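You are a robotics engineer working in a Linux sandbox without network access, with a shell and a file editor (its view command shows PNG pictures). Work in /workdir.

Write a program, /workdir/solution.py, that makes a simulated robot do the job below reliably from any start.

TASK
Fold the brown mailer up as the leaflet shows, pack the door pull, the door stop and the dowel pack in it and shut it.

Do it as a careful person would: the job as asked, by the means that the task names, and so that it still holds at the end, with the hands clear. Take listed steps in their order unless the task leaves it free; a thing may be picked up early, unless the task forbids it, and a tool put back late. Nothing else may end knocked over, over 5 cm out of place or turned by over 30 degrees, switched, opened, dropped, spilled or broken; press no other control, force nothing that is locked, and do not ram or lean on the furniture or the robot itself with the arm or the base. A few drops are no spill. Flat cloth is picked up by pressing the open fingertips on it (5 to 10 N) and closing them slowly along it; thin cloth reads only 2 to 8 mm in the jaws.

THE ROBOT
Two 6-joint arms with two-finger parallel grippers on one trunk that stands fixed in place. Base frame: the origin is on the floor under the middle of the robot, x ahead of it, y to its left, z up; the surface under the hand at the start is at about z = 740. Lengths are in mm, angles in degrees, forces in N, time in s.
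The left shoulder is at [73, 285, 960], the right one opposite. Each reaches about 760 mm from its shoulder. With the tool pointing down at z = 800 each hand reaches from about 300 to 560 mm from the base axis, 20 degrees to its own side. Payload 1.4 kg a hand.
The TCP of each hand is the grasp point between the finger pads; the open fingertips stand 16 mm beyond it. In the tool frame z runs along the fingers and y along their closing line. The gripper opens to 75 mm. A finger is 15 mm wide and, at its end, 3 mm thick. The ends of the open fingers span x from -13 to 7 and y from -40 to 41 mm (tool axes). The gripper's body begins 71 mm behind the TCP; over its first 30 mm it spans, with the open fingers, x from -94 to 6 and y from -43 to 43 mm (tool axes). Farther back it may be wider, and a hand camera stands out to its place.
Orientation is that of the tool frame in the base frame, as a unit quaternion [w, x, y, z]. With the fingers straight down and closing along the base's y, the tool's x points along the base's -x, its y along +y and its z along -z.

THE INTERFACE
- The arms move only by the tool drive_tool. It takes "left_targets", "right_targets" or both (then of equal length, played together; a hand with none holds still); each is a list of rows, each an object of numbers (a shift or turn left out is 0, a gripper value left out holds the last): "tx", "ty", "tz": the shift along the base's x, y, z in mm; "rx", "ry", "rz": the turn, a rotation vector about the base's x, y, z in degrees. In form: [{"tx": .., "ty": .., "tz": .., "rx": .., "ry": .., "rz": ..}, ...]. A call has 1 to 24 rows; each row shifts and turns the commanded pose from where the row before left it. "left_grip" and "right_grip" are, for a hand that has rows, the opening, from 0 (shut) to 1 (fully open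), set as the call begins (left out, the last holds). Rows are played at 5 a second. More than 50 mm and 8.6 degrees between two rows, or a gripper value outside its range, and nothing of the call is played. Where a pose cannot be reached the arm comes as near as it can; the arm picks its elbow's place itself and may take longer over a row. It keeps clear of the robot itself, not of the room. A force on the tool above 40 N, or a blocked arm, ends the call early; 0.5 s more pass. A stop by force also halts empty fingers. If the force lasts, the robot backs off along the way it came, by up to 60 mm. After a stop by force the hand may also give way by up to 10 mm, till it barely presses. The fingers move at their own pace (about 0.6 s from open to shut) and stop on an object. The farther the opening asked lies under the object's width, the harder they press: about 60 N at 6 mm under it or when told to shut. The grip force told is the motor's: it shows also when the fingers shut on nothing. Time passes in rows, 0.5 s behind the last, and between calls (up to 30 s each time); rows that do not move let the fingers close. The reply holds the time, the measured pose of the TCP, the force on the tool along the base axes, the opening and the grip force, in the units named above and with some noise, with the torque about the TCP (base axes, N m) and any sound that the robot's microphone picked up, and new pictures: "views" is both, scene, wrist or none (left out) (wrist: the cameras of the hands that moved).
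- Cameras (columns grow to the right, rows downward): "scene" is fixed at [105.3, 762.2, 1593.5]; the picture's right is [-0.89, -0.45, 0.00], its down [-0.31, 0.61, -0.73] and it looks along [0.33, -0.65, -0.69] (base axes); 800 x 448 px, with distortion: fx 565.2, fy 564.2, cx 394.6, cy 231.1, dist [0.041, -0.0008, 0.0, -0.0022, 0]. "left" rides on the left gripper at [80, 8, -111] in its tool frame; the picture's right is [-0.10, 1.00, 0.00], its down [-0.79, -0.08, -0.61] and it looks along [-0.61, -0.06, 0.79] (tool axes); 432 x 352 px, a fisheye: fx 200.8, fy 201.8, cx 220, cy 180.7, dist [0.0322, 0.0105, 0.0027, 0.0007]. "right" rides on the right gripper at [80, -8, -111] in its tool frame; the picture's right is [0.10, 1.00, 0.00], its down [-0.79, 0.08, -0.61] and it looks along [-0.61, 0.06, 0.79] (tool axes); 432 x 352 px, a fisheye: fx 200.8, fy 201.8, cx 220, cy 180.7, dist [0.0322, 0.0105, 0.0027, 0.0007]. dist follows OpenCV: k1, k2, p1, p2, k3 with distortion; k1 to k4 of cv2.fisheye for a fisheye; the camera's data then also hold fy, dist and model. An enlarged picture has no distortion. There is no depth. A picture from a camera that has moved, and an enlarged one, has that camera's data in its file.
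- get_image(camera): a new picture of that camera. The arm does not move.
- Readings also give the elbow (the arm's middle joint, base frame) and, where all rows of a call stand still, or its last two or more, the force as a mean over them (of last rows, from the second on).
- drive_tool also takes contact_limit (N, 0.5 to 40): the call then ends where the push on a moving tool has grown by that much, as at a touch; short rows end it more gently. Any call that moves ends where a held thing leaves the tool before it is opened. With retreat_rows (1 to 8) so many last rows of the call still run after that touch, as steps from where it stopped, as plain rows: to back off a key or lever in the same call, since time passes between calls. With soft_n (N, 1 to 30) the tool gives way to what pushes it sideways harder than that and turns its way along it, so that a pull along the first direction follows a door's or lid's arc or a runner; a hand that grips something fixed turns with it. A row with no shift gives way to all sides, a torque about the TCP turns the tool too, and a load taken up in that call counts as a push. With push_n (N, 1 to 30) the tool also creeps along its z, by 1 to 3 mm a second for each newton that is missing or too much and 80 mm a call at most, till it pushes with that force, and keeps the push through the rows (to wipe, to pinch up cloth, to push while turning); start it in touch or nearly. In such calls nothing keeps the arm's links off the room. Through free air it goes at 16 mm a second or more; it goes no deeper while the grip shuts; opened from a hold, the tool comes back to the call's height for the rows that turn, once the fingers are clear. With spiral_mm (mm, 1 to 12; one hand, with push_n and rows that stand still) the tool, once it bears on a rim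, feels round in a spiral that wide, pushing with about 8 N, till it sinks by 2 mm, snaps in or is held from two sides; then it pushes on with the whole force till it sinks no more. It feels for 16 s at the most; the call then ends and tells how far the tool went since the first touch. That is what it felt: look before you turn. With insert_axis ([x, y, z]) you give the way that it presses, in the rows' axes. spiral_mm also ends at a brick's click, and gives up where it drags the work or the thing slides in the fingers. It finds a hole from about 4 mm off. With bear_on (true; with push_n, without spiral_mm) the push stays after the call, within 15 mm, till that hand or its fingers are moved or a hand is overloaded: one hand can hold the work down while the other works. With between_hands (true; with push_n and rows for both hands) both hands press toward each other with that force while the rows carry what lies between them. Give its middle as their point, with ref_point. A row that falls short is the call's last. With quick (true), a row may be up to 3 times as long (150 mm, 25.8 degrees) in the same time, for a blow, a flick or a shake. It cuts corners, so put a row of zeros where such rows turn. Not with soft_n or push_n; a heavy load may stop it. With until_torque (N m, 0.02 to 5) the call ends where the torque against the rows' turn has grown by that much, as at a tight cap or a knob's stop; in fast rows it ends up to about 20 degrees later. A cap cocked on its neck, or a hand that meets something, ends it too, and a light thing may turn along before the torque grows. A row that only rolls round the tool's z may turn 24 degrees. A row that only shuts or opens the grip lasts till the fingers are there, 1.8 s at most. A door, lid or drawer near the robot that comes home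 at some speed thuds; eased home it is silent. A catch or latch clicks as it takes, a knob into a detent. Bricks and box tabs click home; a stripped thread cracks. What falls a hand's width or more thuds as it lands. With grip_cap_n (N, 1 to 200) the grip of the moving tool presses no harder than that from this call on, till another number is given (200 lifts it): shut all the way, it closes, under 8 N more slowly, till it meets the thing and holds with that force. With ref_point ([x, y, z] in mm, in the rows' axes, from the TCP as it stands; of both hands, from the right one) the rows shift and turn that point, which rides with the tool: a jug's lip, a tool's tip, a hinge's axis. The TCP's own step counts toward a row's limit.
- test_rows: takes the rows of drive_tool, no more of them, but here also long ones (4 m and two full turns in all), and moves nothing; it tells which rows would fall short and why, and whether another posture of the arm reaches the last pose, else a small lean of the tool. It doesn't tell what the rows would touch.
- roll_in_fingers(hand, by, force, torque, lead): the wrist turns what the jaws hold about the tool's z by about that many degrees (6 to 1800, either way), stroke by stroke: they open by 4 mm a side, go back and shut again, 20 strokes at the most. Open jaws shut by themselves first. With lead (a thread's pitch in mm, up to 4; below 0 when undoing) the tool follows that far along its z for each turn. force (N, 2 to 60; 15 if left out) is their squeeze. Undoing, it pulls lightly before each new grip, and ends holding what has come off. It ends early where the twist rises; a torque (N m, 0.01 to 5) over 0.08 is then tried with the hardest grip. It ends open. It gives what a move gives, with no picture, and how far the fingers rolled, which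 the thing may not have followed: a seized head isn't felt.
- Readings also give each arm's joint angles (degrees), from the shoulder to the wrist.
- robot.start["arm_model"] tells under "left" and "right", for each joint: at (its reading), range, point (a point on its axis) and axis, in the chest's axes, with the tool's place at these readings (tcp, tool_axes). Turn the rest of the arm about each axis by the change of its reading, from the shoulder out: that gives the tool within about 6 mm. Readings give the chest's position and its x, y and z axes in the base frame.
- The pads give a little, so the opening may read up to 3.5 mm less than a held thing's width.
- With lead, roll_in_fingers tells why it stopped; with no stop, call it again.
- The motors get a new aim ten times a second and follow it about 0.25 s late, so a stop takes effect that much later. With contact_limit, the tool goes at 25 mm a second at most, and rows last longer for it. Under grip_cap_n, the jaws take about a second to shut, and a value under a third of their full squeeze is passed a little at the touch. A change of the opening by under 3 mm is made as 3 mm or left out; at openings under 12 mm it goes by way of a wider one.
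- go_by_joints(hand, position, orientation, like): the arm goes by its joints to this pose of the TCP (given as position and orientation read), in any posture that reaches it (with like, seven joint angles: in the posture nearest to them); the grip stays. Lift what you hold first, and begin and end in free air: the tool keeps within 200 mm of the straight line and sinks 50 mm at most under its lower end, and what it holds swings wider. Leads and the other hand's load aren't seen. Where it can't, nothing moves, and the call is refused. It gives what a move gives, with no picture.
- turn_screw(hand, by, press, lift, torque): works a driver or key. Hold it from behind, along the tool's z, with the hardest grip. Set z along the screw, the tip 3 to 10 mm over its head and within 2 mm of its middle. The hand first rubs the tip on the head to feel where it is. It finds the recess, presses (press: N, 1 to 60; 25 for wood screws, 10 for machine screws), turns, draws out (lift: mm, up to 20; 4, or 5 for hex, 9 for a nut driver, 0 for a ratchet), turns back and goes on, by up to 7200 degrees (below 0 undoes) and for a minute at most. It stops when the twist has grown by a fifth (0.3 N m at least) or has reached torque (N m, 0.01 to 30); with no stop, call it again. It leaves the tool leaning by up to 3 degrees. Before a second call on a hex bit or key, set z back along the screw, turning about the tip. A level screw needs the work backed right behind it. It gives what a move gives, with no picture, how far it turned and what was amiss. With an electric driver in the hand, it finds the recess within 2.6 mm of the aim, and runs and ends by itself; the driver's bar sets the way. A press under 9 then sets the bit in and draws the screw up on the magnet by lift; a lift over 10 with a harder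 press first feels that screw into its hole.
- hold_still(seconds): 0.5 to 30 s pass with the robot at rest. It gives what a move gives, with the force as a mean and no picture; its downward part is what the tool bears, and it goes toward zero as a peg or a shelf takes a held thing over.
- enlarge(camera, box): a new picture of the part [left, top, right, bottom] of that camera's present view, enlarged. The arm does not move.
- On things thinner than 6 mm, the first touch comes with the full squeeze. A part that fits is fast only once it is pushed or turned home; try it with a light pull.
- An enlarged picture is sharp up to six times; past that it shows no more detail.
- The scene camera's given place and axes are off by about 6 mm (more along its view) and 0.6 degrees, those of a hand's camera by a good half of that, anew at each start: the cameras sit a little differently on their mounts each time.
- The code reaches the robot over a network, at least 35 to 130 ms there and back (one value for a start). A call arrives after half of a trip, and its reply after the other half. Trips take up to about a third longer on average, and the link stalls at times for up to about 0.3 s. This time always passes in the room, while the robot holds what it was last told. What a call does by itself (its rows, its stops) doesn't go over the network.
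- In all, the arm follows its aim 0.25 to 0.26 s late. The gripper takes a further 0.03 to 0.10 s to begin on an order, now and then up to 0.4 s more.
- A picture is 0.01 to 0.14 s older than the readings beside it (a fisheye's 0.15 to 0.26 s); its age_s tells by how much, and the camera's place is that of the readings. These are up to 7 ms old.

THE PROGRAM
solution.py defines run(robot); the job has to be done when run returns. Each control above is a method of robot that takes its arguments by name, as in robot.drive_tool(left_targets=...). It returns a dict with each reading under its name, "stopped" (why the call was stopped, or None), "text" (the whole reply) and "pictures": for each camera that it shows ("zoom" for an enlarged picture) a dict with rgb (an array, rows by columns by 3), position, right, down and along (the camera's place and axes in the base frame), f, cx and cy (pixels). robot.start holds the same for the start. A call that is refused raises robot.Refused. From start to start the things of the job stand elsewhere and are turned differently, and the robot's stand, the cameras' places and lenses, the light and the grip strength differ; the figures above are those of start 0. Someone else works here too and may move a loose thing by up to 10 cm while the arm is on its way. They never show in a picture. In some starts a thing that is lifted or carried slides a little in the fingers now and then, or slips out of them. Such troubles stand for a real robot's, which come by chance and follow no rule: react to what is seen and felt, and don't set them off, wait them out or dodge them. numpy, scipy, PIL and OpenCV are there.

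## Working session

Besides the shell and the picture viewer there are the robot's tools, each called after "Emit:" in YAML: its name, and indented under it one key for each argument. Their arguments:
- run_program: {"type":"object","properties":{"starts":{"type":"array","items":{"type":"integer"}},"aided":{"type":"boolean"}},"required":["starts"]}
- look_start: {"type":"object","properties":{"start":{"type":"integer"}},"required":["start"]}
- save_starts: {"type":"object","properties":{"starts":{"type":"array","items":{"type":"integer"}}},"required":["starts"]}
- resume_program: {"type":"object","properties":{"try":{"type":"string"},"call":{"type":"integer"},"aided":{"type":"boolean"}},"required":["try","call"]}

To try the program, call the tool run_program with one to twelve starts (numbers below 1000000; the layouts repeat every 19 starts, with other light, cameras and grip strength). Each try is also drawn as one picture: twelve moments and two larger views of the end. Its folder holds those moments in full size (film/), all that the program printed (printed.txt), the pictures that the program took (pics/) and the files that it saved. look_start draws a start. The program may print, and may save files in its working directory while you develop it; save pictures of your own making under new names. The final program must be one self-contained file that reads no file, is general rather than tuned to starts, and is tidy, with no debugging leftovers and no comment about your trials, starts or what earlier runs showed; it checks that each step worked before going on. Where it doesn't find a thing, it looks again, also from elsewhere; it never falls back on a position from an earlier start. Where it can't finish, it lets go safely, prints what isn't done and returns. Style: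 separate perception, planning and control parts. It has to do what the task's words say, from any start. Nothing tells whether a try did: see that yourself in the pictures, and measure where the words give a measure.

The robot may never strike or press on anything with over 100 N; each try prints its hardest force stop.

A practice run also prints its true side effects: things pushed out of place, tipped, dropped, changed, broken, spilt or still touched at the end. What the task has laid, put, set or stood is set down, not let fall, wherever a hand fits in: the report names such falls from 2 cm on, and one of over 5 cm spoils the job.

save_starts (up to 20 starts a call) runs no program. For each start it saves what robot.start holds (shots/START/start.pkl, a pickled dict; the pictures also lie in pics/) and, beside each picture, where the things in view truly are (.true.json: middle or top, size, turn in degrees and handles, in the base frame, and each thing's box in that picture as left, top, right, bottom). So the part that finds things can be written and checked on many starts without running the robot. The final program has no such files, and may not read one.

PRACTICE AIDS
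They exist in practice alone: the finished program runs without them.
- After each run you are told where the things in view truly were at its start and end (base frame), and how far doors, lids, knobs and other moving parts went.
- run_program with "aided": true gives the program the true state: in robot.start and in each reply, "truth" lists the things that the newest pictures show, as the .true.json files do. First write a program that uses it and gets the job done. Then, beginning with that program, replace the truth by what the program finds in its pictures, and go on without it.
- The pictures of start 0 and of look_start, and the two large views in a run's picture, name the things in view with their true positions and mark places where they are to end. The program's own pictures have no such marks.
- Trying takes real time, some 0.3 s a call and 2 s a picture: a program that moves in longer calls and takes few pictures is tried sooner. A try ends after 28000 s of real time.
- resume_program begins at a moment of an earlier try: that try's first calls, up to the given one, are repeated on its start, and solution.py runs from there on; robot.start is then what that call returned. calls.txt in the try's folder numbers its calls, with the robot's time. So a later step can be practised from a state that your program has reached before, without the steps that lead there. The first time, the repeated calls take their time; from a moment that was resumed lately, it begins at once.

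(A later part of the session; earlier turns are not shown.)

```bash
cd /workdir && cat f/planning.py
```

```text
from control import *


def hand(azimuth, dip, roll=0):
    """Tool orientation with the fingers toward an azimuth and down by an angle."""
    return leaning(azimuth, 90 - dip, roll)


def blend(keys, at):
    """Tool orientation between keys of (parameter, orientation)."""
    marks = [key[0] for key in keys]
    return Slerp(marks, Rotation.from_matrix([key[1] for key in keys]))(np.clip(at, marks[0], marks[-1])).as_matrix()


def eased(count):
    """Parts of a way, from just after its start to its end, that begin and end gently."""
    return (1 - cos(180 * np.arange(1, count + 1) / count)) / 2


def riding(pose, frame, goal):
    """Where a pose comes to if it rides along from one frame (rotation, shift) to another."""
    rot = goal[0] @ frame[0].T
    return goal[1] + rot @ (pose[0] - frame[1]), rot @ pose[1]


class Half:
    """The mailer's frame for figures that hold for the right hand and, mirrored, for the left."""

    def __init__(self, box, side):
        self.box, self.flip = box, np.array([-side, 1, 1])

    def at(self, u, v, z):
        return self.box.point(self.flip * (u, v, z))

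    def way(self, u, v, z):
        return self.box.rot @ (self.flip * (u, v, z))

    def tool(self, rot):
        return self.box.rot @ (self.flip[:, None] * rot * self.flip[[1, 0, 2]])


class Pinch:
    """The first lift of a flat wall: the open hand stands astride it, nips its edge and tilts about its crease."""
    TILT = 60

    def __init__(self, edge, outward, slack, shut):
        self.edge, self.outward, self.slack, self.shut = edge, outward, slack, shut

    def tool(self, box, tilt):
        return box.rot @ axes(self.outward * sin(tilt) - UP * cos(tilt), U)

    def pose(self, box, tilt):
        """The middle of the fingertips while the inner one is on the crease."""
        across = (self.outward * cos(tilt) + UP * sin(tilt)) * JAW / 2
        return box.point(np.array([*self.edge, CARD]) - JAW * self.outward + across), self.tool(box, tilt)


class Push:
    """Shut fingertips that turn a panel; the path has rows of (angle, u, v, distance from the panel, force)."""

    def __init__(self, panel, path, hands, side=-1):
        self.panel, self.path, self.hands, self.side = panel, np.array(path, float), hands, side

    def at(self, box, angle, like=None):
        """Place, tool axes and force at an angle; like is the angle whose spot on the panel is used."""
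        u, v, off, force = (np.interp(like or angle, self.path[:, 0], column) for column in self.path.T[1:])
        place, panel = box.folded({self.panel: angle}).on(self.panel, -self.side * u, v, off)
        return place, Half(box, self.side).tool(blend(self.hands, angle)), force * panel[:, 2]


def wall_pinch(box, wall, table):
    """The back wall is lifted by its ear, the front wall at a place where the table bears the outer finger."""
    if wall == 'back':
        return Pinch((120, 134), V, 4, 50)
    u = max((40, -40), key=lambda u: min(25, table.inset(box.point((u, -146, 0)))))
    return Pinch((u, -136.5), -V, 7, 64)


BACK_PUSH = Push(
    'back', [(17, 65, 272, 24, 0.5), (42, 65, 272, 13, 1), (63, 65, 189, 9, 1.2), (85, 65, 150, 8, 2),
             (110, 60, 118, 7, 2.5), (142, 55, 116, 4, 4)],
    [(17, axes((-0.9, -0.1, -0.42), (0, -1, 0.1))), (45, axes((-0.9, -0.25, -0.3), (0, -0.7, 0.7))),
     (70, axes((-0.8, -0.45, -0.35), (0, -0.9, 0.45))), (110, axes((-0.5, -0.5, -0.7), (0, -1, -0.1))),
     (160, axes((-0.2, -0.1, -1), (0, -1, 0)))])
FRONT_PUSH = Push(
    'front', [(22, -45, -122, 12, 0), (70, -45, -120, 6, 2), (142, -45, -117, 3, 4)],
    [(24, axes(slope(68, 44), U)), (70, axes(slope(64, 48), U)), (145, axes(slope(55, 56), (1, -0.6, 0)))])
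EAR_HANDS = {'back': [(-30, hand(207, 28, 89)), (55, hand(182, 35, 100)), (143, hand(138, 35, 101))],
             'front': [(-30, hand(135, 52, -10)), (60, hand(162, 41, 0)), (143, hand(175, 43, 35))]}


def ear_push(arm, wall):
    v, last = (84, 84) if wall == 'back' else (-100, -94)
    path = [(-10, 151, v, 6, 0), (40, 151, v, 6, 0.9), (90, 150, v, 6, 1.2), (145, 153, last, 3, 1.8)]
    return Push(f'{arm.name} {wall} ear', path, EAR_HANDS[wall], arm.side)


def base_hold(box, wall):
    """Where the other hand holds the base down while a wall is pushed up."""
    spot, rot = ((-8, -32, CARD), hand(108, 45, 100)) if wall == 'back' else ((38, 26, CARD), hand(165, 76, -15))
    return box.point(spot), box.rot @ rot


def face_grip(box, panel, u, v, angle, side):
    """Fingers on both faces of a panel: they come from outside at an angle to u, the camera lies on that side."""
    place, rot = box.on(panel, u, v)
    return place, axes(-rot @ [cos(angle), sin(angle), 0], side * rot @ [sin(angle), -cos(angle), 0])


def wall_grip(box, arm):
    return face_grip(box, 'front', -55 * arm.side, -112, -90 - 25 * arm.side, arm.side)


def wing_grip(box, arm):
    return face_grip(box, f'{arm.name} wing', -143 * arm.side, 222, 90 + 43 * arm.side, -arm.side)


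def tuck_end_grip(box):
    return face_grip(box, 'tuck', 42, 307.4, 62, 1)


def tuck_side_grip(box):
    return face_grip(box, 'tuck', -85, 302.4, 193, 1)


def back_ear_grip(box, arm):
    dip = np.interp(box.folds['back'], [57, 91], [66, 48])
    place, rot = box.on(f'{arm.name} back ear', -148 * arm.side, 108)
    normal, fingers = rot[:, 2], box.rot @ slope(90, dip)
    fingers = unit(fingers - normal * (fingers @ normal))
    camera = np.cross(normal, fingers)
    return place, axes(fingers, camera * np.sign(camera @ box.rot @ slope(-90, 90 - dip)))


def lid_touch(box, u, reach, off):
    """Shut fingertips on the back of the lid, so far from its hinge; also gives the way into the lid."""
    place, rot = box.on('lid', u, 137 + reach, off)
    return place, box.rot @ hand(104, 62, 10), rot[:, 2]


def roll_tool(half, dip):
    """The hand that rolls a side over: it points inward and down, a little toward the back."""
    return half.tool(axes(slope(180, dip) * cos(20) + V * sin(20), -V))


def top_press(half, v, height):
    return half.at(104, v, height), half.tool(axes(slope(90, 70), U))


ROLL_V = -15
ROLL_PATH = [(205, 55, 30, 0, 0, 0), (191, 79, 30, 55, 0, 0), (149, 102, 30, 55, -0.5, 0.5),
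             (135, 106, 30, 44, -0.6, 0.3), (122, 104, 30, 44, -0.8, 0), (104, 103, 35, 44, -1, 0),
             (90, 95, 50, 44, -1, -1), (80, 84, 70, 44, 0, -2), (74, 66, 85, 44, 0.5, -2.5),
             (72, 48, 95, 44, 1.5, -2), (76, 30, 102, 44, 2, -1.5), (84, 16, 107, 44, 2.5, -1)]
TUCK_PATH = [(79, 0, 0, 3), (62, 22, 2.5, 3), (55, 50, 3, 3.5), (52, 82, 3, 3.5), (50.5, 100, 3, 3.5),
             (49.5, 108, 3, 3.5), (48.5, 116, 3, 3.5), (57, 114, 1.5, 3), (65, 112, 1, 3)]

WALLS_UP = {'front': 85, 'back': 88}
SIDES_UP = {f'{side} {panel}': 90 for side in ('left', 'right')
            for panel in ('front ear', 'back ear', 'outer', 'top', 'inner')}
OPEN_BOX = {'front': 90, 'back': 90, **SIDES_UP}


def wings_at(wings, lid):
    return {'left wing': wings, 'right wing': wings, 'lid': lid}


def wall_moments(box, left, right, table):
    """Some telling moments of the work at one spot: the mailer, and (arm, place, tool axes, gap) for each hand."""
    for wall, tilt in product(('front', 'back'), (-5, Pinch.TILT)):
        yield box, [(right, *wall_pinch(box, wall, table).pose(box, tilt), JAW)]
    for angle in (17, 45, 85, 110):
        hands = [(right, *BACK_PUSH.at(box, angle)[:2], 0), (left, *base_hold(box, 'back'), 0)]
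        yield box.folded({'back': angle}), hands
    box = box.folded(WALLS_UP)
    for angle in (22, 70, 149):
        yield box, [(left, *FRONT_PUSH.at(box, angle)[:2], 0), (right, *base_hold(box, 'front'), 0)]
    yield box, [(left, *wall_grip(box, left), 40)]


def ear_moments(box, arm, holder, wall):
    box = box.folded(WALLS_UP)
    for angle in (-35, 20, 80, 142):
        yield box, [(arm, *ear_push(arm, wall).at(box, angle)[:2], 0), (holder, *wall_grip(box, holder), 3)]


def side_moments(box, arm, holder):
    yield from ear_moments(box, arm, holder, 'front')
    box = box.folded(WALLS_UP)
    half = Half(box, arm.side)
    for u, z, dip, gap in ((290, 8, 30, 0), (238, 7, 30, 0), (135, 85, 30, 44), (100, 17, 107, 24)):
        yield box, [(arm, half.at(u, ROLL_V, z), roll_tool(half, dip), gap), (holder, *wall_grip(box, holder), 3)]


def wing_moments(box, left, right):
    for wings, lid in ((0, 0), (50, 0), (96, 0), (96, 39)):
        state = box.folded({**OPEN_BOX, **wings_at(wings, lid)})
        yield state, [(arm, *wing_grip(state, arm), 3) for arm in (left, right)]


def handover_moments(box, left, right):
    box = box.folded({**OPEN_BOX, **wings_at(90, 40)})
    yield box, [(arm, *wing_grip(box, arm), 3) for arm in (left, right)]
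    yield box, [(left, *wing_grip(box, left), 3), (right, *tuck_end_grip(box), 3)]
    yield box, [(right, *tuck_end_grip(box.folded({'lid': 62})), 3)]


def tuck_moments(box, left, right):
    box = box.folded({**OPEN_BOX, **wings_at(90, 79)})
    yield box, [(left, *tuck_side_grip(box), 3), (right, *tuck_end_grip(box), 3)]
    for lid, tuck, _, _ in TUCK_PATH[::2]:
        state = box.folded({'lid': lid, 'tuck': tuck})
        yield state, [(left, *tuck_side_grip(state), 3), (right, *lid_touch(state, -15, 36, 2)[:2], 0)]


def lack(need, have):
    return max(0.0, need - np.min(have, initial=np.inf))


def headroom(table, points):
    """Distance from the things that stand on the table; they lean back, so high points have a little more."""
    return table.clearance(points) + 0.15 * np.maximum(points[:, 2] - TABLE, 0)


def mailer_shortfalls(box, table):
    cloud = box.cloud()[::3]
    yield lack(22, headroom(table, cloud))
    yield lack(MAILER_NEAREST, cloud[:, 0])
    yield lack(0, table.inset(box.point(fill(PANELS['base']['outline'], 200))))


def hand_shortfalls(box, hands, table):
    bodies, card = [], (box.cloud()[::2], 0)
    for arm, place, rot, gap in hands:
        q, miss = arm.posture(place, rot)
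        points, sizes = arm.spheres(q, gap)
        bodies.append((points, sizes))
        yield 2 * miss + 2 * lack(5.5, arm.margin(q))
        yield lack(20, headroom(table, points) - sizes) + lack(8, shelf_distance(points) - sizes)
        yield lack(15, table.inset(points[points[:, 2] < TABLE + 9]))
        yield lack(-3, spacing((points[-5:], sizes[-5:]), card))
    if len(bodies) == 2:
        yield lack(16, spacing(*bodies))


def shortfalls(moments, table):
    """By how much, in millimetres and degrees, the moments lack reach, support or distance from other things."""
    moments = list(moments)
    for box in dict.fromkeys(box for box, _ in moments):
        yield from mailer_shortfalls(box, table)
    for box, hands in moments:
        yield from hand_shortfalls(box, hands, table)


def choose_spot(moments, nominal, table):
    """The pose of the mailer, near a nominal one, at which the moments fall least short."""
    offsets = np.array(list(product(range(-90, 91, 15), range(-135, 136, 15), (0, -6, 6, -12, 12))))
    strays = np.linalg.norm(offsets * [1, 1, 3], axis=1) / 12
    least, best = np.inf, None
    for i in np.argsort(strays):
        box, cost = Mailer(*(nominal + offsets[i])), strays[i]
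        if cost >= least:
            break
        for shortfall in shortfalls(moments(box), table):
            cost += shortfall
            if cost >= least:
                break
        else:
            least, best = cost, box
    return best


def ground_covered(moments):
    """The points at which the mailer or a hand comes low enough to meet something that lies on the table."""
    for box, hands in moments:
        yield box.cloud()[box.cloud()[:, 2] < TABLE + 35]
        for arm, place, rot, gap in hands:
            points, sizes = arm.spheres(arm.posture(place, rot)[0], gap)
            yield points[points[:, 2] - sizes < TABLE + 30]


MAILER_NEAREST = 112


class Layout:
    """The spots on the table at which each part of the work is done, and the ground that the work needs."""

    def __init__(self, table, left, right):
        stages = {'walls': ((400, -40, -130), partial(wall_moments, left=left, right=right, table=table)),
                  'wings': ((440, 0, -90), partial(wing_moments, left=left, right=right)),
                  'handover': ((522, 15, -86), partial(handover_moments, left=left, right=right)),
                  'tuck': ((582, -180, -70), partial(tuck_moments, left=left, right=right))}
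        for arm, holder in ((left, right), (right, left)):
            stages[f'{arm.name} back ear'] = ((425, 0, -90 + 16 * arm.side),
                                              partial(ear_moments, arm=arm, holder=holder, wall='back'))
            stages[f'{arm.name} side'] = ((440, -20 * arm.side, -90 - 2 * arm.side),
                                          partial(side_moments, arm=arm, holder=holder))
        self.stages = stages
        self.spots = {name: choose_spot(moments, nominal, table) for name, (nominal, moments) in stages.items()}
        self.ground = np.vstack([points for name, (_, moments) in stages.items()
                                 for points in ground_covered(moments(self.spots[name]))])


HANDLES = np.array([(s * u, v, CARD) for s in (1, -1) for u, v in
                    ((212, 0), (150, 0), (70, 0), (60, -90), (60, 95), (55, 160), (55, 220), (45, 280))])
BLANK_MIDDLE = np.array([0, 48, 0])


def slide_path(start, goal, table):
    """States of the flat blank, a small step apart, on its best way to a goal; it may be turned at a third place."""
    rim = np.vstack([RIM_POINT[BLANK_RIM][::4], BLANK_MIDDLE])

    def path(corners):
        steps = [np.linspace(a, b, 2 + int(max(np.linalg.norm((b - a)[:2]) / 12, abs((b - a)[2]) / 2.5)))[1:]
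                 for a, b in zip(corners, corners[1:]) if np.abs(b - a).max() > 1]
        return np.vstack([corners[:1], *steps])

    def cost(states):
        c, s = cos(states[:, 2:]), sin(states[:, 2:])
        u, v, _ = (rim - BLANK_MIDDLE).T
        points = np.stack([states[:, :1] + c * u - s * v, states[:, 1:2] + s * u + c * v, 0 * c * u], -1)
        lacks = [25 - table.clearance(points).min(1), MAILER_NEAREST + 10 - points[..., 0].min(1),
                 (130 - table.inset(points[:, -1])) / 3]
        return len(states) + np.maximum(lacks, 0).sum()

    first, last = (box.point(BLANK_MIDDLE)[:2] for box in (start, goal))
    spin = wrap(goal.yaw - start.yaw)
    ways = []
    for end in start.yaw + np.array([spin, spin - 360 * np.sign(spin)][:1 + (abs(spin) > 130)]):
        ways.append([(*first, start.yaw), (*last, end)])
        ways += [[(*first, start.yaw), (*middle, start.yaw), (*middle, end), (*last, end)]
                 for middle in product(range(390, 511, 20), range(-200, 101, 25))]
    best = min((path(np.array(way)) for way in ways), key=cost)
    return [Mailer(*(np.array([x, y, 0]) - turn(UP, yaw) @ BLANK_MIDDLE)[:2], yaw) for x, y, yaw in best]


def pressing(arm, place):
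    """Tool axes for shut fingertips that press on a place: the farther it is, the more they lean out."""
    out = (place - arm.base)[:2]
    return leaning(heading(out), np.interp(np.linalg.norm(out), [250, 430, 630], [0, 14, 42]))


def plan_stroke(path, left, right, table):
    """A handle on the blank for each hand, and the first part of a path along which they can slide it."""
    tracks = np.array([box.point(HANDLES) for box in path])
    free = (table.inset(tracks) > 25) & (table.clearance(tracks) > 70) & (tracks[..., 0] > 235)
    usable = [free & (np.abs(np.linalg.norm(tracks - arm.base, axis=-1) - 420) < 195) for arm in (left, right)]
    strokes = []
    for i, j in product(range(len(HANDLES)), repeat=2):
        apart = np.linalg.norm(HANDLES[i] - HANDLES[j])
        fine = usable[0][:, i] & usable[1][:, j] & (tracks[:, i, 1] - tracks[:, j, 1] > 110) & (apart > 220)
        strokes.append((np.argmin([*fine, False]), apart, i, j))
    for count, _, i, j in sorted(strokes, key=lambda stroke: -stroke[0] - stroke[1] / 100):
        if count >= min(4, len(path)) and not any(
                shortfall > 5 for k in (0, count // 2, count - 1) for shortfall in hand_shortfalls(
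                    path[k], [(arm, place, pressing(arm, place), 0)
                              for arm, place in ((left, tracks[k, i]), (right, tracks[k, j]))], table)):
            return HANDLES[[i, j]], path[:count]
    raise Setback('the mailer cannot be slid to where it is to be folded')


def viewpoints(arm, target, distance, things, beside):
    """Free hand poses from which the camera faces a target, the steepest and most direct first."""
    for dip, swing in sorted(product((68, 58, 46, 34), (0, 30, -30, 60, -60)), key=lambda v: abs(v[1]) / 2 - v[0]):
        azimuth = heading(target - arm.base) + swing * arm.side
        rot = leaning(azimuth, 71 - dip)
        place = target - distance * slope(azimuth, dip) + rot @ (-80, 0, 111 + FINGERTIP)
        q, miss = arm.posture(place, rot)
        if miss < 0.5 and arm.margin(q) > 3 and arm.room(q, things, beside) > 25:
            yield place, rot


def calibration_poses(arm, target, count, seed):
    """Varied hand poses from which the camera faces a target."""
    spread, poses = np.random.default_rng(seed), []
    for _ in range(600):
        azimuth = heading(target - arm.base)
        rot = from_rotvec([*spread.uniform(-32, 32, 2), 0]) @ leaning(azimuth, 8, spread.uniform(-95, 95))
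        place = target + [*spread.uniform(-40, 40, 2), 0] - rot @ unit([-0.35, 0, 1]) * spread.uniform(240, 380)
        place = place + rot @ (-80, 0, 111 + FINGERTIP)
        if 290 < place[0] < 490 and -70 < place[1] * arm.side < 300 and place[2] > TABLE + 100:
            q, miss = arm.posture(place, rot)
            if miss < 0.5 and arm.margin(q) > 8:
                poses.append((q[5], place, rot))
        if len(poses) == count:
            break
    return [pose[1:] for pose in sorted(poses, key=lambda pose: pose[0])]


def survey_poses(arm):
    """Hand poses from which the camera sees its side of the table."""
    return [(np.array([x, y * arm.side, 1020.0]), leaning(azimuth * arm.side, tilt, -roll * arm.side))
            for x, y, azimuth, tilt, roll in
            ((330, 180, -20, 12, -85), (400, 150, -15, 28, 0), (390, 400, 15, 28, 0), (310, 430, 25, 12, 85))]


def ware_grip(ware, end, tilt, lean=0, gap=0):
    """Fingers across a ware; the hand tilts toward one of its ends, which lifts the fingers' backs, and may lean."""
    along = end * slope(ware.yaw + ware.twist, 0)
    rot = turn(along, lean) @ axes(-UP * cos(tilt) - along * sin(tilt), along)
    height = 3.5 + 6.5 * sin(tilt) + gap / 2 * abs(sin(lean))
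    return ware.point(ware.grip + height * UP) - along * (6 * sin(tilt) - 2), rot


def ware_release(ware, end, tilt, lean):
    """The grip on a ware that is rolled about its length, so that just its lowest edge is on the floor."""
    place, rot = ware_grip(ware, end, tilt)
    roll = turn(end * slope(ware.yaw + ware.twist, 0), lean)
    lowest = ((ware.point(ware.corners) - place) @ roll.T + place)[..., 2].min()
    return place + (ware.origin[2] - lowest) * UP, roll @ rot


def opening(ware, lean):
    return min(JAW, ware.width + (30 if abs(lean) < 10 else 18))


def packed(ware, box, stop_side):
    """The ways in which a ware may lie in the box: the pull in front, behind it the stop and the pack end to end."""
    sides = (1, -1) if stop_side is None else (stop_side,)
    slots = {'door pull': [(0, -21, 0)] + [(0, -21, 180)] * (ware.lie % 2),
             'door stop': [(47 * side, 9, 90 + 97 * side) for side in sides],
             'dowel pack': [(-47 * side, 31, direction) for side in sides for direction in (0, 180)]}
    for u, v, direction in slots[ware.name]:
        yaw = box.yaw + direction - ware.twist
        yield ware.at(*(box.point((u, v, 0)) - turn(UP, yaw) @ ware.grip)[:2], yaw, TABLE + CARD)


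def parked(ware, arm, ground, others, table):
    """Ways in which a ware may lie handy for an arm and off the ground that the work needs, each with its cost."""
    ground, others, found = cKDTree(ground[:, :2]), cKDTree(others[:, :2]), []
    for radius, azimuth, askew in product(range(280, 461, 30), range(0, 80, 5), range(-90, 91, 30)):
        azimuth *= arm.side
        goal = ware.at(*(arm.base + radius * slope(azimuth, 0))[:2], azimuth + askew + 90 - 90 * arm.side)
        cloud = goal.cloud()[::2]
        off_ground = ground.query(cloud[:, :2])[0]
        cost = 4 * (lack(25, off_ground) + lack(40, others.query(cloud[:, :2])[0]) + lack(20, table.inset(cloud))
                    + lack(20, table.elbow_room(cloud)))
        cost += lack(60, off_ground) / 3 + np.linalg.norm(goal.origin - ware.origin) / 20 + (abs(askew) > 60) * 6
        found.append((cost, goal))
    return found


def drawn_in(ware, arm, others):
    """A shift along the table that brings a far ware within easy reach without meeting anything, or None."""
    others, cloud = cKDTree(others[:, :2]), ware.cloud()[:, :2]
    for reach, swerve in product((480, 520), (0, 15, -15, 30, -30)):
        way = slope(heading(arm.base - ware.origin) + swerve, 0)
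        shift = way * (np.linalg.norm(ware.origin - arm.base) - reach) / cos(1.15 * swerve)
        if shift @ way > 15 and all(others.query(cloud + f * shift[:2])[0].min() > 12 for f in (0.3, 0.6, 1)):
            return shift
    return None


def least_of(options, known, further, bound):
    """The option whose known and further costs are least, if they are under a bound, and their sum."""
    best = None
    for option in sorted(options, key=known)[:40]:
        if known(option) >= bound:
            break
        total = known(option) + further(option)
        if total < bound:
            bound, best = total, option
    return bound, best


class Transfer:
    """The best way for an arm to take a ware and to set it down in one of some poses, each given with its cost."""

    def __init__(self, arm, ware, goals, things, put_leans=(0,)):
        def strain(pose, gap):
            q, miss = arm.posture(*pose)
            return 5 * miss + 2 * lack(8, arm.margin(q)) + 2 * lack(2, arm.room(q, things, beyond=22, gap=gap))

        self.cost = np.inf
        leans = (0, 7, -7) if ware.width > 30 else (0, 8, -8, 16, -16, 24, -24)
        for end, tilt in product((1, -1), (18, 10, 28, 38)):
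            taking, lean = least_of(
                leans, lambda lean: abs(lean) / 2 + abs(tilt - 18) / 4,
                lambda lean: strain(ware_grip(ware, end, tilt, lean, opening(ware, lean)), opening(ware, lean)),
                self.cost)
            total, way = least_of(
                product(goals, put_leans), lambda way: taking + way[0][0] + abs(way[1]) / 3,
                lambda way: strain(ware_release(way[0][1], end, tilt, way[1]), ware.width + 6), self.cost)
            if way is not None:
                (known, self.goal), self.put_lean = way
                self.cost, self.end, self.tilt, self.lean = total, end, tilt, lean
                self.taking, self.putting = taking, total - taking - known
```

```bash
cd /workdir && sed -n 1,330p f/job.py
```

```text
from bench import *

TRIES = 4


class Job(Bench):
    """The steps of the job; each looks at how things stand, does what is missing and checks the outcome."""

    def __init__(self, robot):
        super().__init__(robot)
        self.layout = self.holder = self.stop_side = None
        self.packed = set()

    def steps(self):
        """What is to be done, how, and the panels that are worked on."""
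        left, right = self.arms
        steps = [('find the mailer', self.calibrate, []), ('look over the table', self.look_round, [])]
        steps += [(f'move the {name} out of the way', partial(self.clear_away, name), []) for name in WARES]
        steps += [('slide the mailer into reach', self.slide_blank, []),
                  ('lift the front wall', partial(self.lift_wall, 'front'), ['front']),
                  ('lift the back wall', partial(self.lift_wall, 'back'), ['back', 'base+back']),
                  ('fold the back wall up', self.fold_back_wall, ['back', 'base+back']),
                  ('fold the front wall up', self.fold_front_wall, ['front'])]
        steps += [(f'fold the {arm.name} {wall} ear in', partial(self.fold_ear, arm, wall), [f'{arm.name} {wall} ear'])
                  for arm in (right, left) for wall in ('back', 'front')]
        for arm in (left, right):
            panels = [f'{arm.name} {panel}' for panel in ('outer', 'top', 'inner')]
            steps += [(f'roll the {arm.name} side wall over', partial(self.roll_side, arm), panels),
                      (f'click the {arm.name} tabs home', partial(self.click_side, arm), [])]
        steps += [(f'pack the {name}', partial(self.pack, name), []) for name in WARES]
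        return steps + [('shut the lid', self.close_box, ['lid', 'tuck', 'left wing', 'right wing'])]

    def attempt(self, step, panels):
        """Try a step a few times; gives what went wrong in the end, or None."""
        for _ in range(TRIES):
            try:
                return step()
            except Setback as setback:
                trouble = str(setback)
                self.recover(panels)
        return trouble

    def recover(self, panels):
        """Free both hands and forget what was believed about the mailer's looser parts."""
        for arm in self.arms:
            arm.cancel()
        arms = sorted(self.arms, key=lambda arm: arm is self.holder)
        self.holder = None
        for move, arm in product((self.back_away, self.rest), arms):
            try:
                move(arm)
            except Setback:
                arm.cancel()
        if self.box:
            self.expect(shift=25)
            self.doubts.update({**dict.fromkeys(self.loose(), 25), **dict.fromkeys(panels, 90)})

    def look_round(self):
        views = self.survey(self.arms)
        self.table = TableMap(views, self.box)
        for name in WARES:
            self.wares.update((name, ware) for ware in self.candidates(views, name)[:1])
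        for name in WARES.keys() - self.wares.keys():
            self.locate(name)
        self.layout = Layout(self.table, *self.arms)

    def ground(self):
        """The ground that the work still needs."""
        if self.locked:
            return self.box.cloud()
        path = slide_path(self.box, self.layout.spots['walls'], self.table)
        return np.vstack([self.layout.ground, *(box.cloud()[::3] for box in path[::2])])

    def in_the_way(self, ware):
        return cKDTree(self.ground()[:, :2]).query(ware.cloud()[:, :2])[0].min() < 18

    def clear_away(self, name):
        if name not in self.wares or self.in_the_way(self.wares[name]):
            ware = self.within_reach(name)
            if self.in_the_way(ware):
                self.park(ware)

    def within_reach(self, name):
        """Find a ware, and draw it nearer with a fingertip if it lies too far off to be gripped well."""
        ware = self.locate(name)
        arm, others = self.nearer(ware), self.obstacles(but=name)
        far = np.linalg.norm(ware.origin - arm.base) > 520
        shift = far and Transfer(arm, ware, [(0, ware)], cKDTree(others)).taking > 8 and drawn_in(ware, arm, others)
        if not isinstance(shift, np.ndarray):
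            return ware
        place = ware.point(ware.grip + (ware.height + 4) * UP)
        arm.open(15)
        self.travel(arm, place + 40 * UP, leaning(heading(place - arm.base), 40))
        self.press_on(arm, place, 4)
        arm.line(place + shift, force=2.2 * unit(shift) - 4 * UP, speed=60)
        self.go(still=1)
        arm.relax(2)
        arm.shift(60 * UP)
        self.go()
        self.wares[name] = ware.at(*(ware.origin + shift)[:2], ware.yaw)
        return self.locate(name)

    def park(self, ware):
        arm, others = self.nearer(ware), self.obstacles(but=ware.name)
        goals = parked(ware, arm, self.ground(), others, self.table)
        self.transfer(arm, ware, Transfer(arm, ware, goals, cKDTree(others)))

    def pack(self, name):
        self.let_go_of_wall()
        self.inspect(self.right)
        for _ in range(2):
            ware = self.within_reach(name)
            arm, goals = self.nearer(ware), [(0, goal) for goal in packed(ware, self.box, self.stop_side)]
            way = Transfer(arm, ware, goals, cKDTree(self.obstacles(but=name)), (0, 6, -6, 12, -12, 17, -17, 22, -22))
            if way.cost < 45:
                break
            self.park(ware)
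        self.transfer(arm, ware, way)
        del self.wares[name]
        if name == 'door stop':
            self.stop_side = np.sign(self.box.local(way.goal.origin)[0])

    def transfer(self, arm, ware, way):
        """Take a ware, see how it sits in the fingers and set it down."""
        require(way.cost < 150, f'the {ware.name} cannot be reached')
        gap = opening(ware, way.lean)
        place, rot = ware_grip(ware, way.end, way.tilt, way.lean, gap)
        arm.open(gap)
        self.travel(arm, place + 50 * UP, rot)
        self.go(still=3)
        seen = self.candidates([self.shoot(arm)], ware.name, ware)
        if seen:
            self.wares[ware.name] = seen[0]
        require(not seen or np.linalg.norm(seen[0].origin - ware.origin) < 14, f'the {ware.name} has been moved')
        arm.line(place + 20 * UP, speed=60)
        self.settle(arm)
        arm.line(place, speed=30)
        self.go(still=1)
        arm.open(0)
        self.go(still=8, grip_cap_n=ware.squeeze)
        self.check_hold(arm, ware)
        held = ware.at(ware.x, ware.y, ware.yaw, TABLE + 50)
        arm.line(place + 15 * UP, speed=40)
        arm.line(*ware_grip(held, way.end, way.tilt), speed=70)
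        self.go(still=2)
        self.check_hold(arm, ware)
        self.wares.pop(ware.name)
        arm.cargo = np.c_[(held.cloud()[::3] - 8 * UP - arm.chain.pose(arm.wanted)[0]) @ arm.planned()[1],
                          np.full(len(held.cloud()[::3]), 8)]
        try:
            self.set_down(arm, way)
        except Setback:
            self.wares[ware.name] = ware
            raise
        finally:
            arm.cargo = np.zeros((0, 4))

    def check_hold(self, arm, ware):
        require(abs(arm.gap - ware.width) < 0.25 * ware.width + 4, f'the {ware.name} is not in the fingers')

    def set_down(self, arm, way):
        ware = way.goal
        place, rot = ware_release(ware, way.end, way.tilt, way.put_lean)
        height = 45 if ware.origin[2] == TABLE else 100
        above = height * (UP + 0.25 * sin(way.put_lean) * np.cross(way.end * ware.rot[:, 0], UP))
        self.travel(arm, place + above, rot)
        self.settle(arm)
        self.check_hold(arm, ware)
        arm.line(place + 22 * UP, speed=70)
        arm.line(place - UP, speed=25)
        arm.line(force=-2 * UP, rows=2)
        self.go(still=1)
        self.check_hold(arm, ware)
        self.wares[ware.name] = ware
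        arm.relax(2)
        arm.open(arm.gap + 8)
        self.go(still=4)
        arm.line(place + 25 * UP - 25 * sin(way.put_lean) * np.cross(UP, way.end * ware.rot[:, 0]), speed=50)
        arm.line(place + 1.15 * above, speed=90)
        self.go()

    def slide_blank(self):
        """Slide the flat blank, stroke by stroke, with the fingertips of both hands pressed on it."""
        goal = self.layout.spots['walls']
        self.expect()
        for _ in range(8):
            self.rest(self.left)
            box = self.inspect(self.right)
            if np.linalg.norm(box.origin - goal.origin) < 20 and abs(wrap(box.yaw - goal.yaw)) < 6:
                return
            handles, path = plan_stroke(slide_path(box, goal, self.table), *self.arms, self.table)
            for arm, handle in list(zip(self.arms, handles))[::-1]:
                arm.open(0)
                self.travel(arm, box.point(handle) + 70 * UP, pressing(arm, box.point(handle)))
                self.go(grip_cap_n=FIRM)
            self.glance(self.right)
            for arm, handle in zip(self.arms, handles):
                self.press_on(arm, box.point(handle), 9)
            self.go()
            for before, after in zip(path, path[1:]):
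                for arm, handle in zip(self.arms, handles):
                    place = after.point(handle)
                    arm.row(place, pressing(arm, place), 5 * unit(place - before.point(handle)) - 9 * UP)
            self.go(still=2)
            self.box = path[-1]
            self.expect(shift=30)
            for arm in self.arms:
                arm.relax()
                arm.shift(90 * UP)
            self.go()
        raise Setback('the mailer does not follow the fingers')

    def lift_wall(self, wall):
        """Crease a flat wall so that it stands a little open, and a finger gets under it."""
        arm, least = self.right, {'front': 17, 'back': 11}[wall]
        self.rest(self.left)
        box = self.inspect(arm)
        if box.folds[wall] >= least:
            return
        pinch = wall_pinch(box, wall, self.table)
        arm.use()
        arm.open(JAW)
        self.travel(arm, pinch.pose(box, -9)[0] + 70 * UP, pinch.tool(box, -9))
        box = self.glance(arm)
        edge, out = box.point((*pinch.edge, 0)), box.rot @ pinch.outward
        arm.use(out, JAW)
        arm.line(edge + pinch.slack * out + 10 * UP, pinch.tool(box, -9), speed=70)
        self.settle(arm)
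        arm.line(edge + pinch.slack * out - UP, speed=20)
        arm.line(force=-3 * UP, rows=2)
        self.go(still=1)
        arm.line(edge - 3 * out - UP, force=-3 * UP - 3 * out, speed=15)
        self.go(still=1)
        crease = edge + out * ((arm.pose()[0] - edge) @ out - JAW) + UP
        arm.use(-out, JAW)
        arm.line(crease, pinch.tool(box, -5), NO_FORCE, rows=3)
        arm.press(-24 * UP)
        self.go(still=1)
        arm.open(pinch.shut)
        self.go(still=5, grip_cap_n=12)
        arm.use(-out)
        arm.line(crease, pinch.tool(box, Pinch.TILT), spin=20)
        self.go(still=15)
        arm.open(JAW)
        self.go(still=2)
        arm.relax()
        arm.line(crease + 30 * UP)
        arm.line(crease + 110 * UP, pinch.tool(box, 10), spin=45)
        self.go()
        if wall == 'front':
            self.expect({'front': 25}, 27, 25)
        else:
            self.expect({'base': 0, 'back': 0}, 0, 25)
            self.doubts.update({'back': 35, 'base+back': 35, 'right back ear': 15})
        require(self.inspect(arm).folds[wall] >= least, f'the {wall} wall did not stay lifted')

    def sweep(self, arm, push, box, start, end, like=None):
        """Queue a push that turns a panel, or the way back from it; a hand that holds the front wall answers it."""
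        for angle in np.linspace(start, end, 1 + int(abs(end - start) / (5 if end > start else 8)))[1:]:
            place, rot, force = push.at(box, angle, like and max(like, angle))
            arm.line(place, rot, force * (1 if end > start else 0.3))
            while self.holder and len(self.holder.queue) < len(arm.queue):
                self.holder.brace(-arm.force, place)

    def fold_back_wall(self):
        left, right = self.arms
        box = self.inspect(right)
        if box.folds['back'] >= 76:
            return
        start = box.folds['back']
        place, rot, _ = BACK_PUSH.at(box.folded({'base': 0}), start)
        right.use()
        right.open(0)
        self.travel(right, place + 120 * UP + 70 * box.rot @ U, rot)
        self.go(grip_cap_n=FIRM)
        left.open(0)
        self.travel(left, base_hold(box, 'back')[0] + 130 * UP, base_hold(box, 'back')[1])
        self.press_on(left, base_hold(self.glance(left), 'back')[0], 14)
        self.go()
        self.box = self.box.folded({'base': 0})
        self.expect({'back': start}, 10)
        self.doubts.pop('base+back', None)
        box = self.glance(right)
        start = box.folds['back']
        place, rot, _ = BACK_PUSH.at(box, start)
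        right.line(place + 70 * box.rot @ U, rot)
        right.line(place, speed=60)
        self.sweep(right, BACK_PUSH, box, start, 127)
        self.go(still=1)
        left.relax()
        left.shift(box.rot @ (10, -45, 55), speed=80)
        self.go()
        self.box = box.folded({'back': 128})
        place, rot, _ = FRONT_PUSH.at(box, 22)
        self.travel(left, place + box.rot @ (-40, -110, 50), rot)
        self.go()
        for angle, force in ((135, 3), (143, 7), (150, 14), (158, 22)):
            place, rot, into = BACK_PUSH.at(box, angle)
            right.line(place, rot, force * unit(unit(into) - 2 * UP), rows=3)
        self.go(still=1)
        self.wait(7)
        right.line(*BACK_PUSH.at(box, 140), rows=4)
        self.sweep(right, BACK_PUSH, box, 140, 70, like=110)
        right.shift(box.rot @ (120, 40, 60), force=NO_FORCE)
        self.go()
        self.expect({'back': 86}, 25, 20)
        self.doubts.update({'left back ear': 30, 'right back ear': 30})
        require(self.inspect(right).folds['back'] >= 76, 'the back wall did not stay up')

    def fold_front_wall(self):
        left, right = self.arms
        box = self.inspect(right)
        if box.folds['front'] >= 70:
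            return
        start = box.folds['front'] - 6
        place, rot, _ = FRONT_PUSH.at(box, start)
        place[2] = max(place[2], TABLE + 5)
        left.use()
        left.open(0)
        self.travel(left, place + box.rot @ (-15, -35, 0), rot)
        self.go(grip_cap_n=FIRM)
        right.use()
        right.open(0)
        self.travel(right, box.point((55, -5, 70)), base_hold(box, 'front')[1])
        box = self.glance(right)
        self.press_on(right, base_hold(box, 'front')[0], 15)
        self.go()
        left.line(place, speed=50)
        self.sweep(left, FRONT_PUSH, box, max(start, 17), 149)
        self.go(still=1)
```

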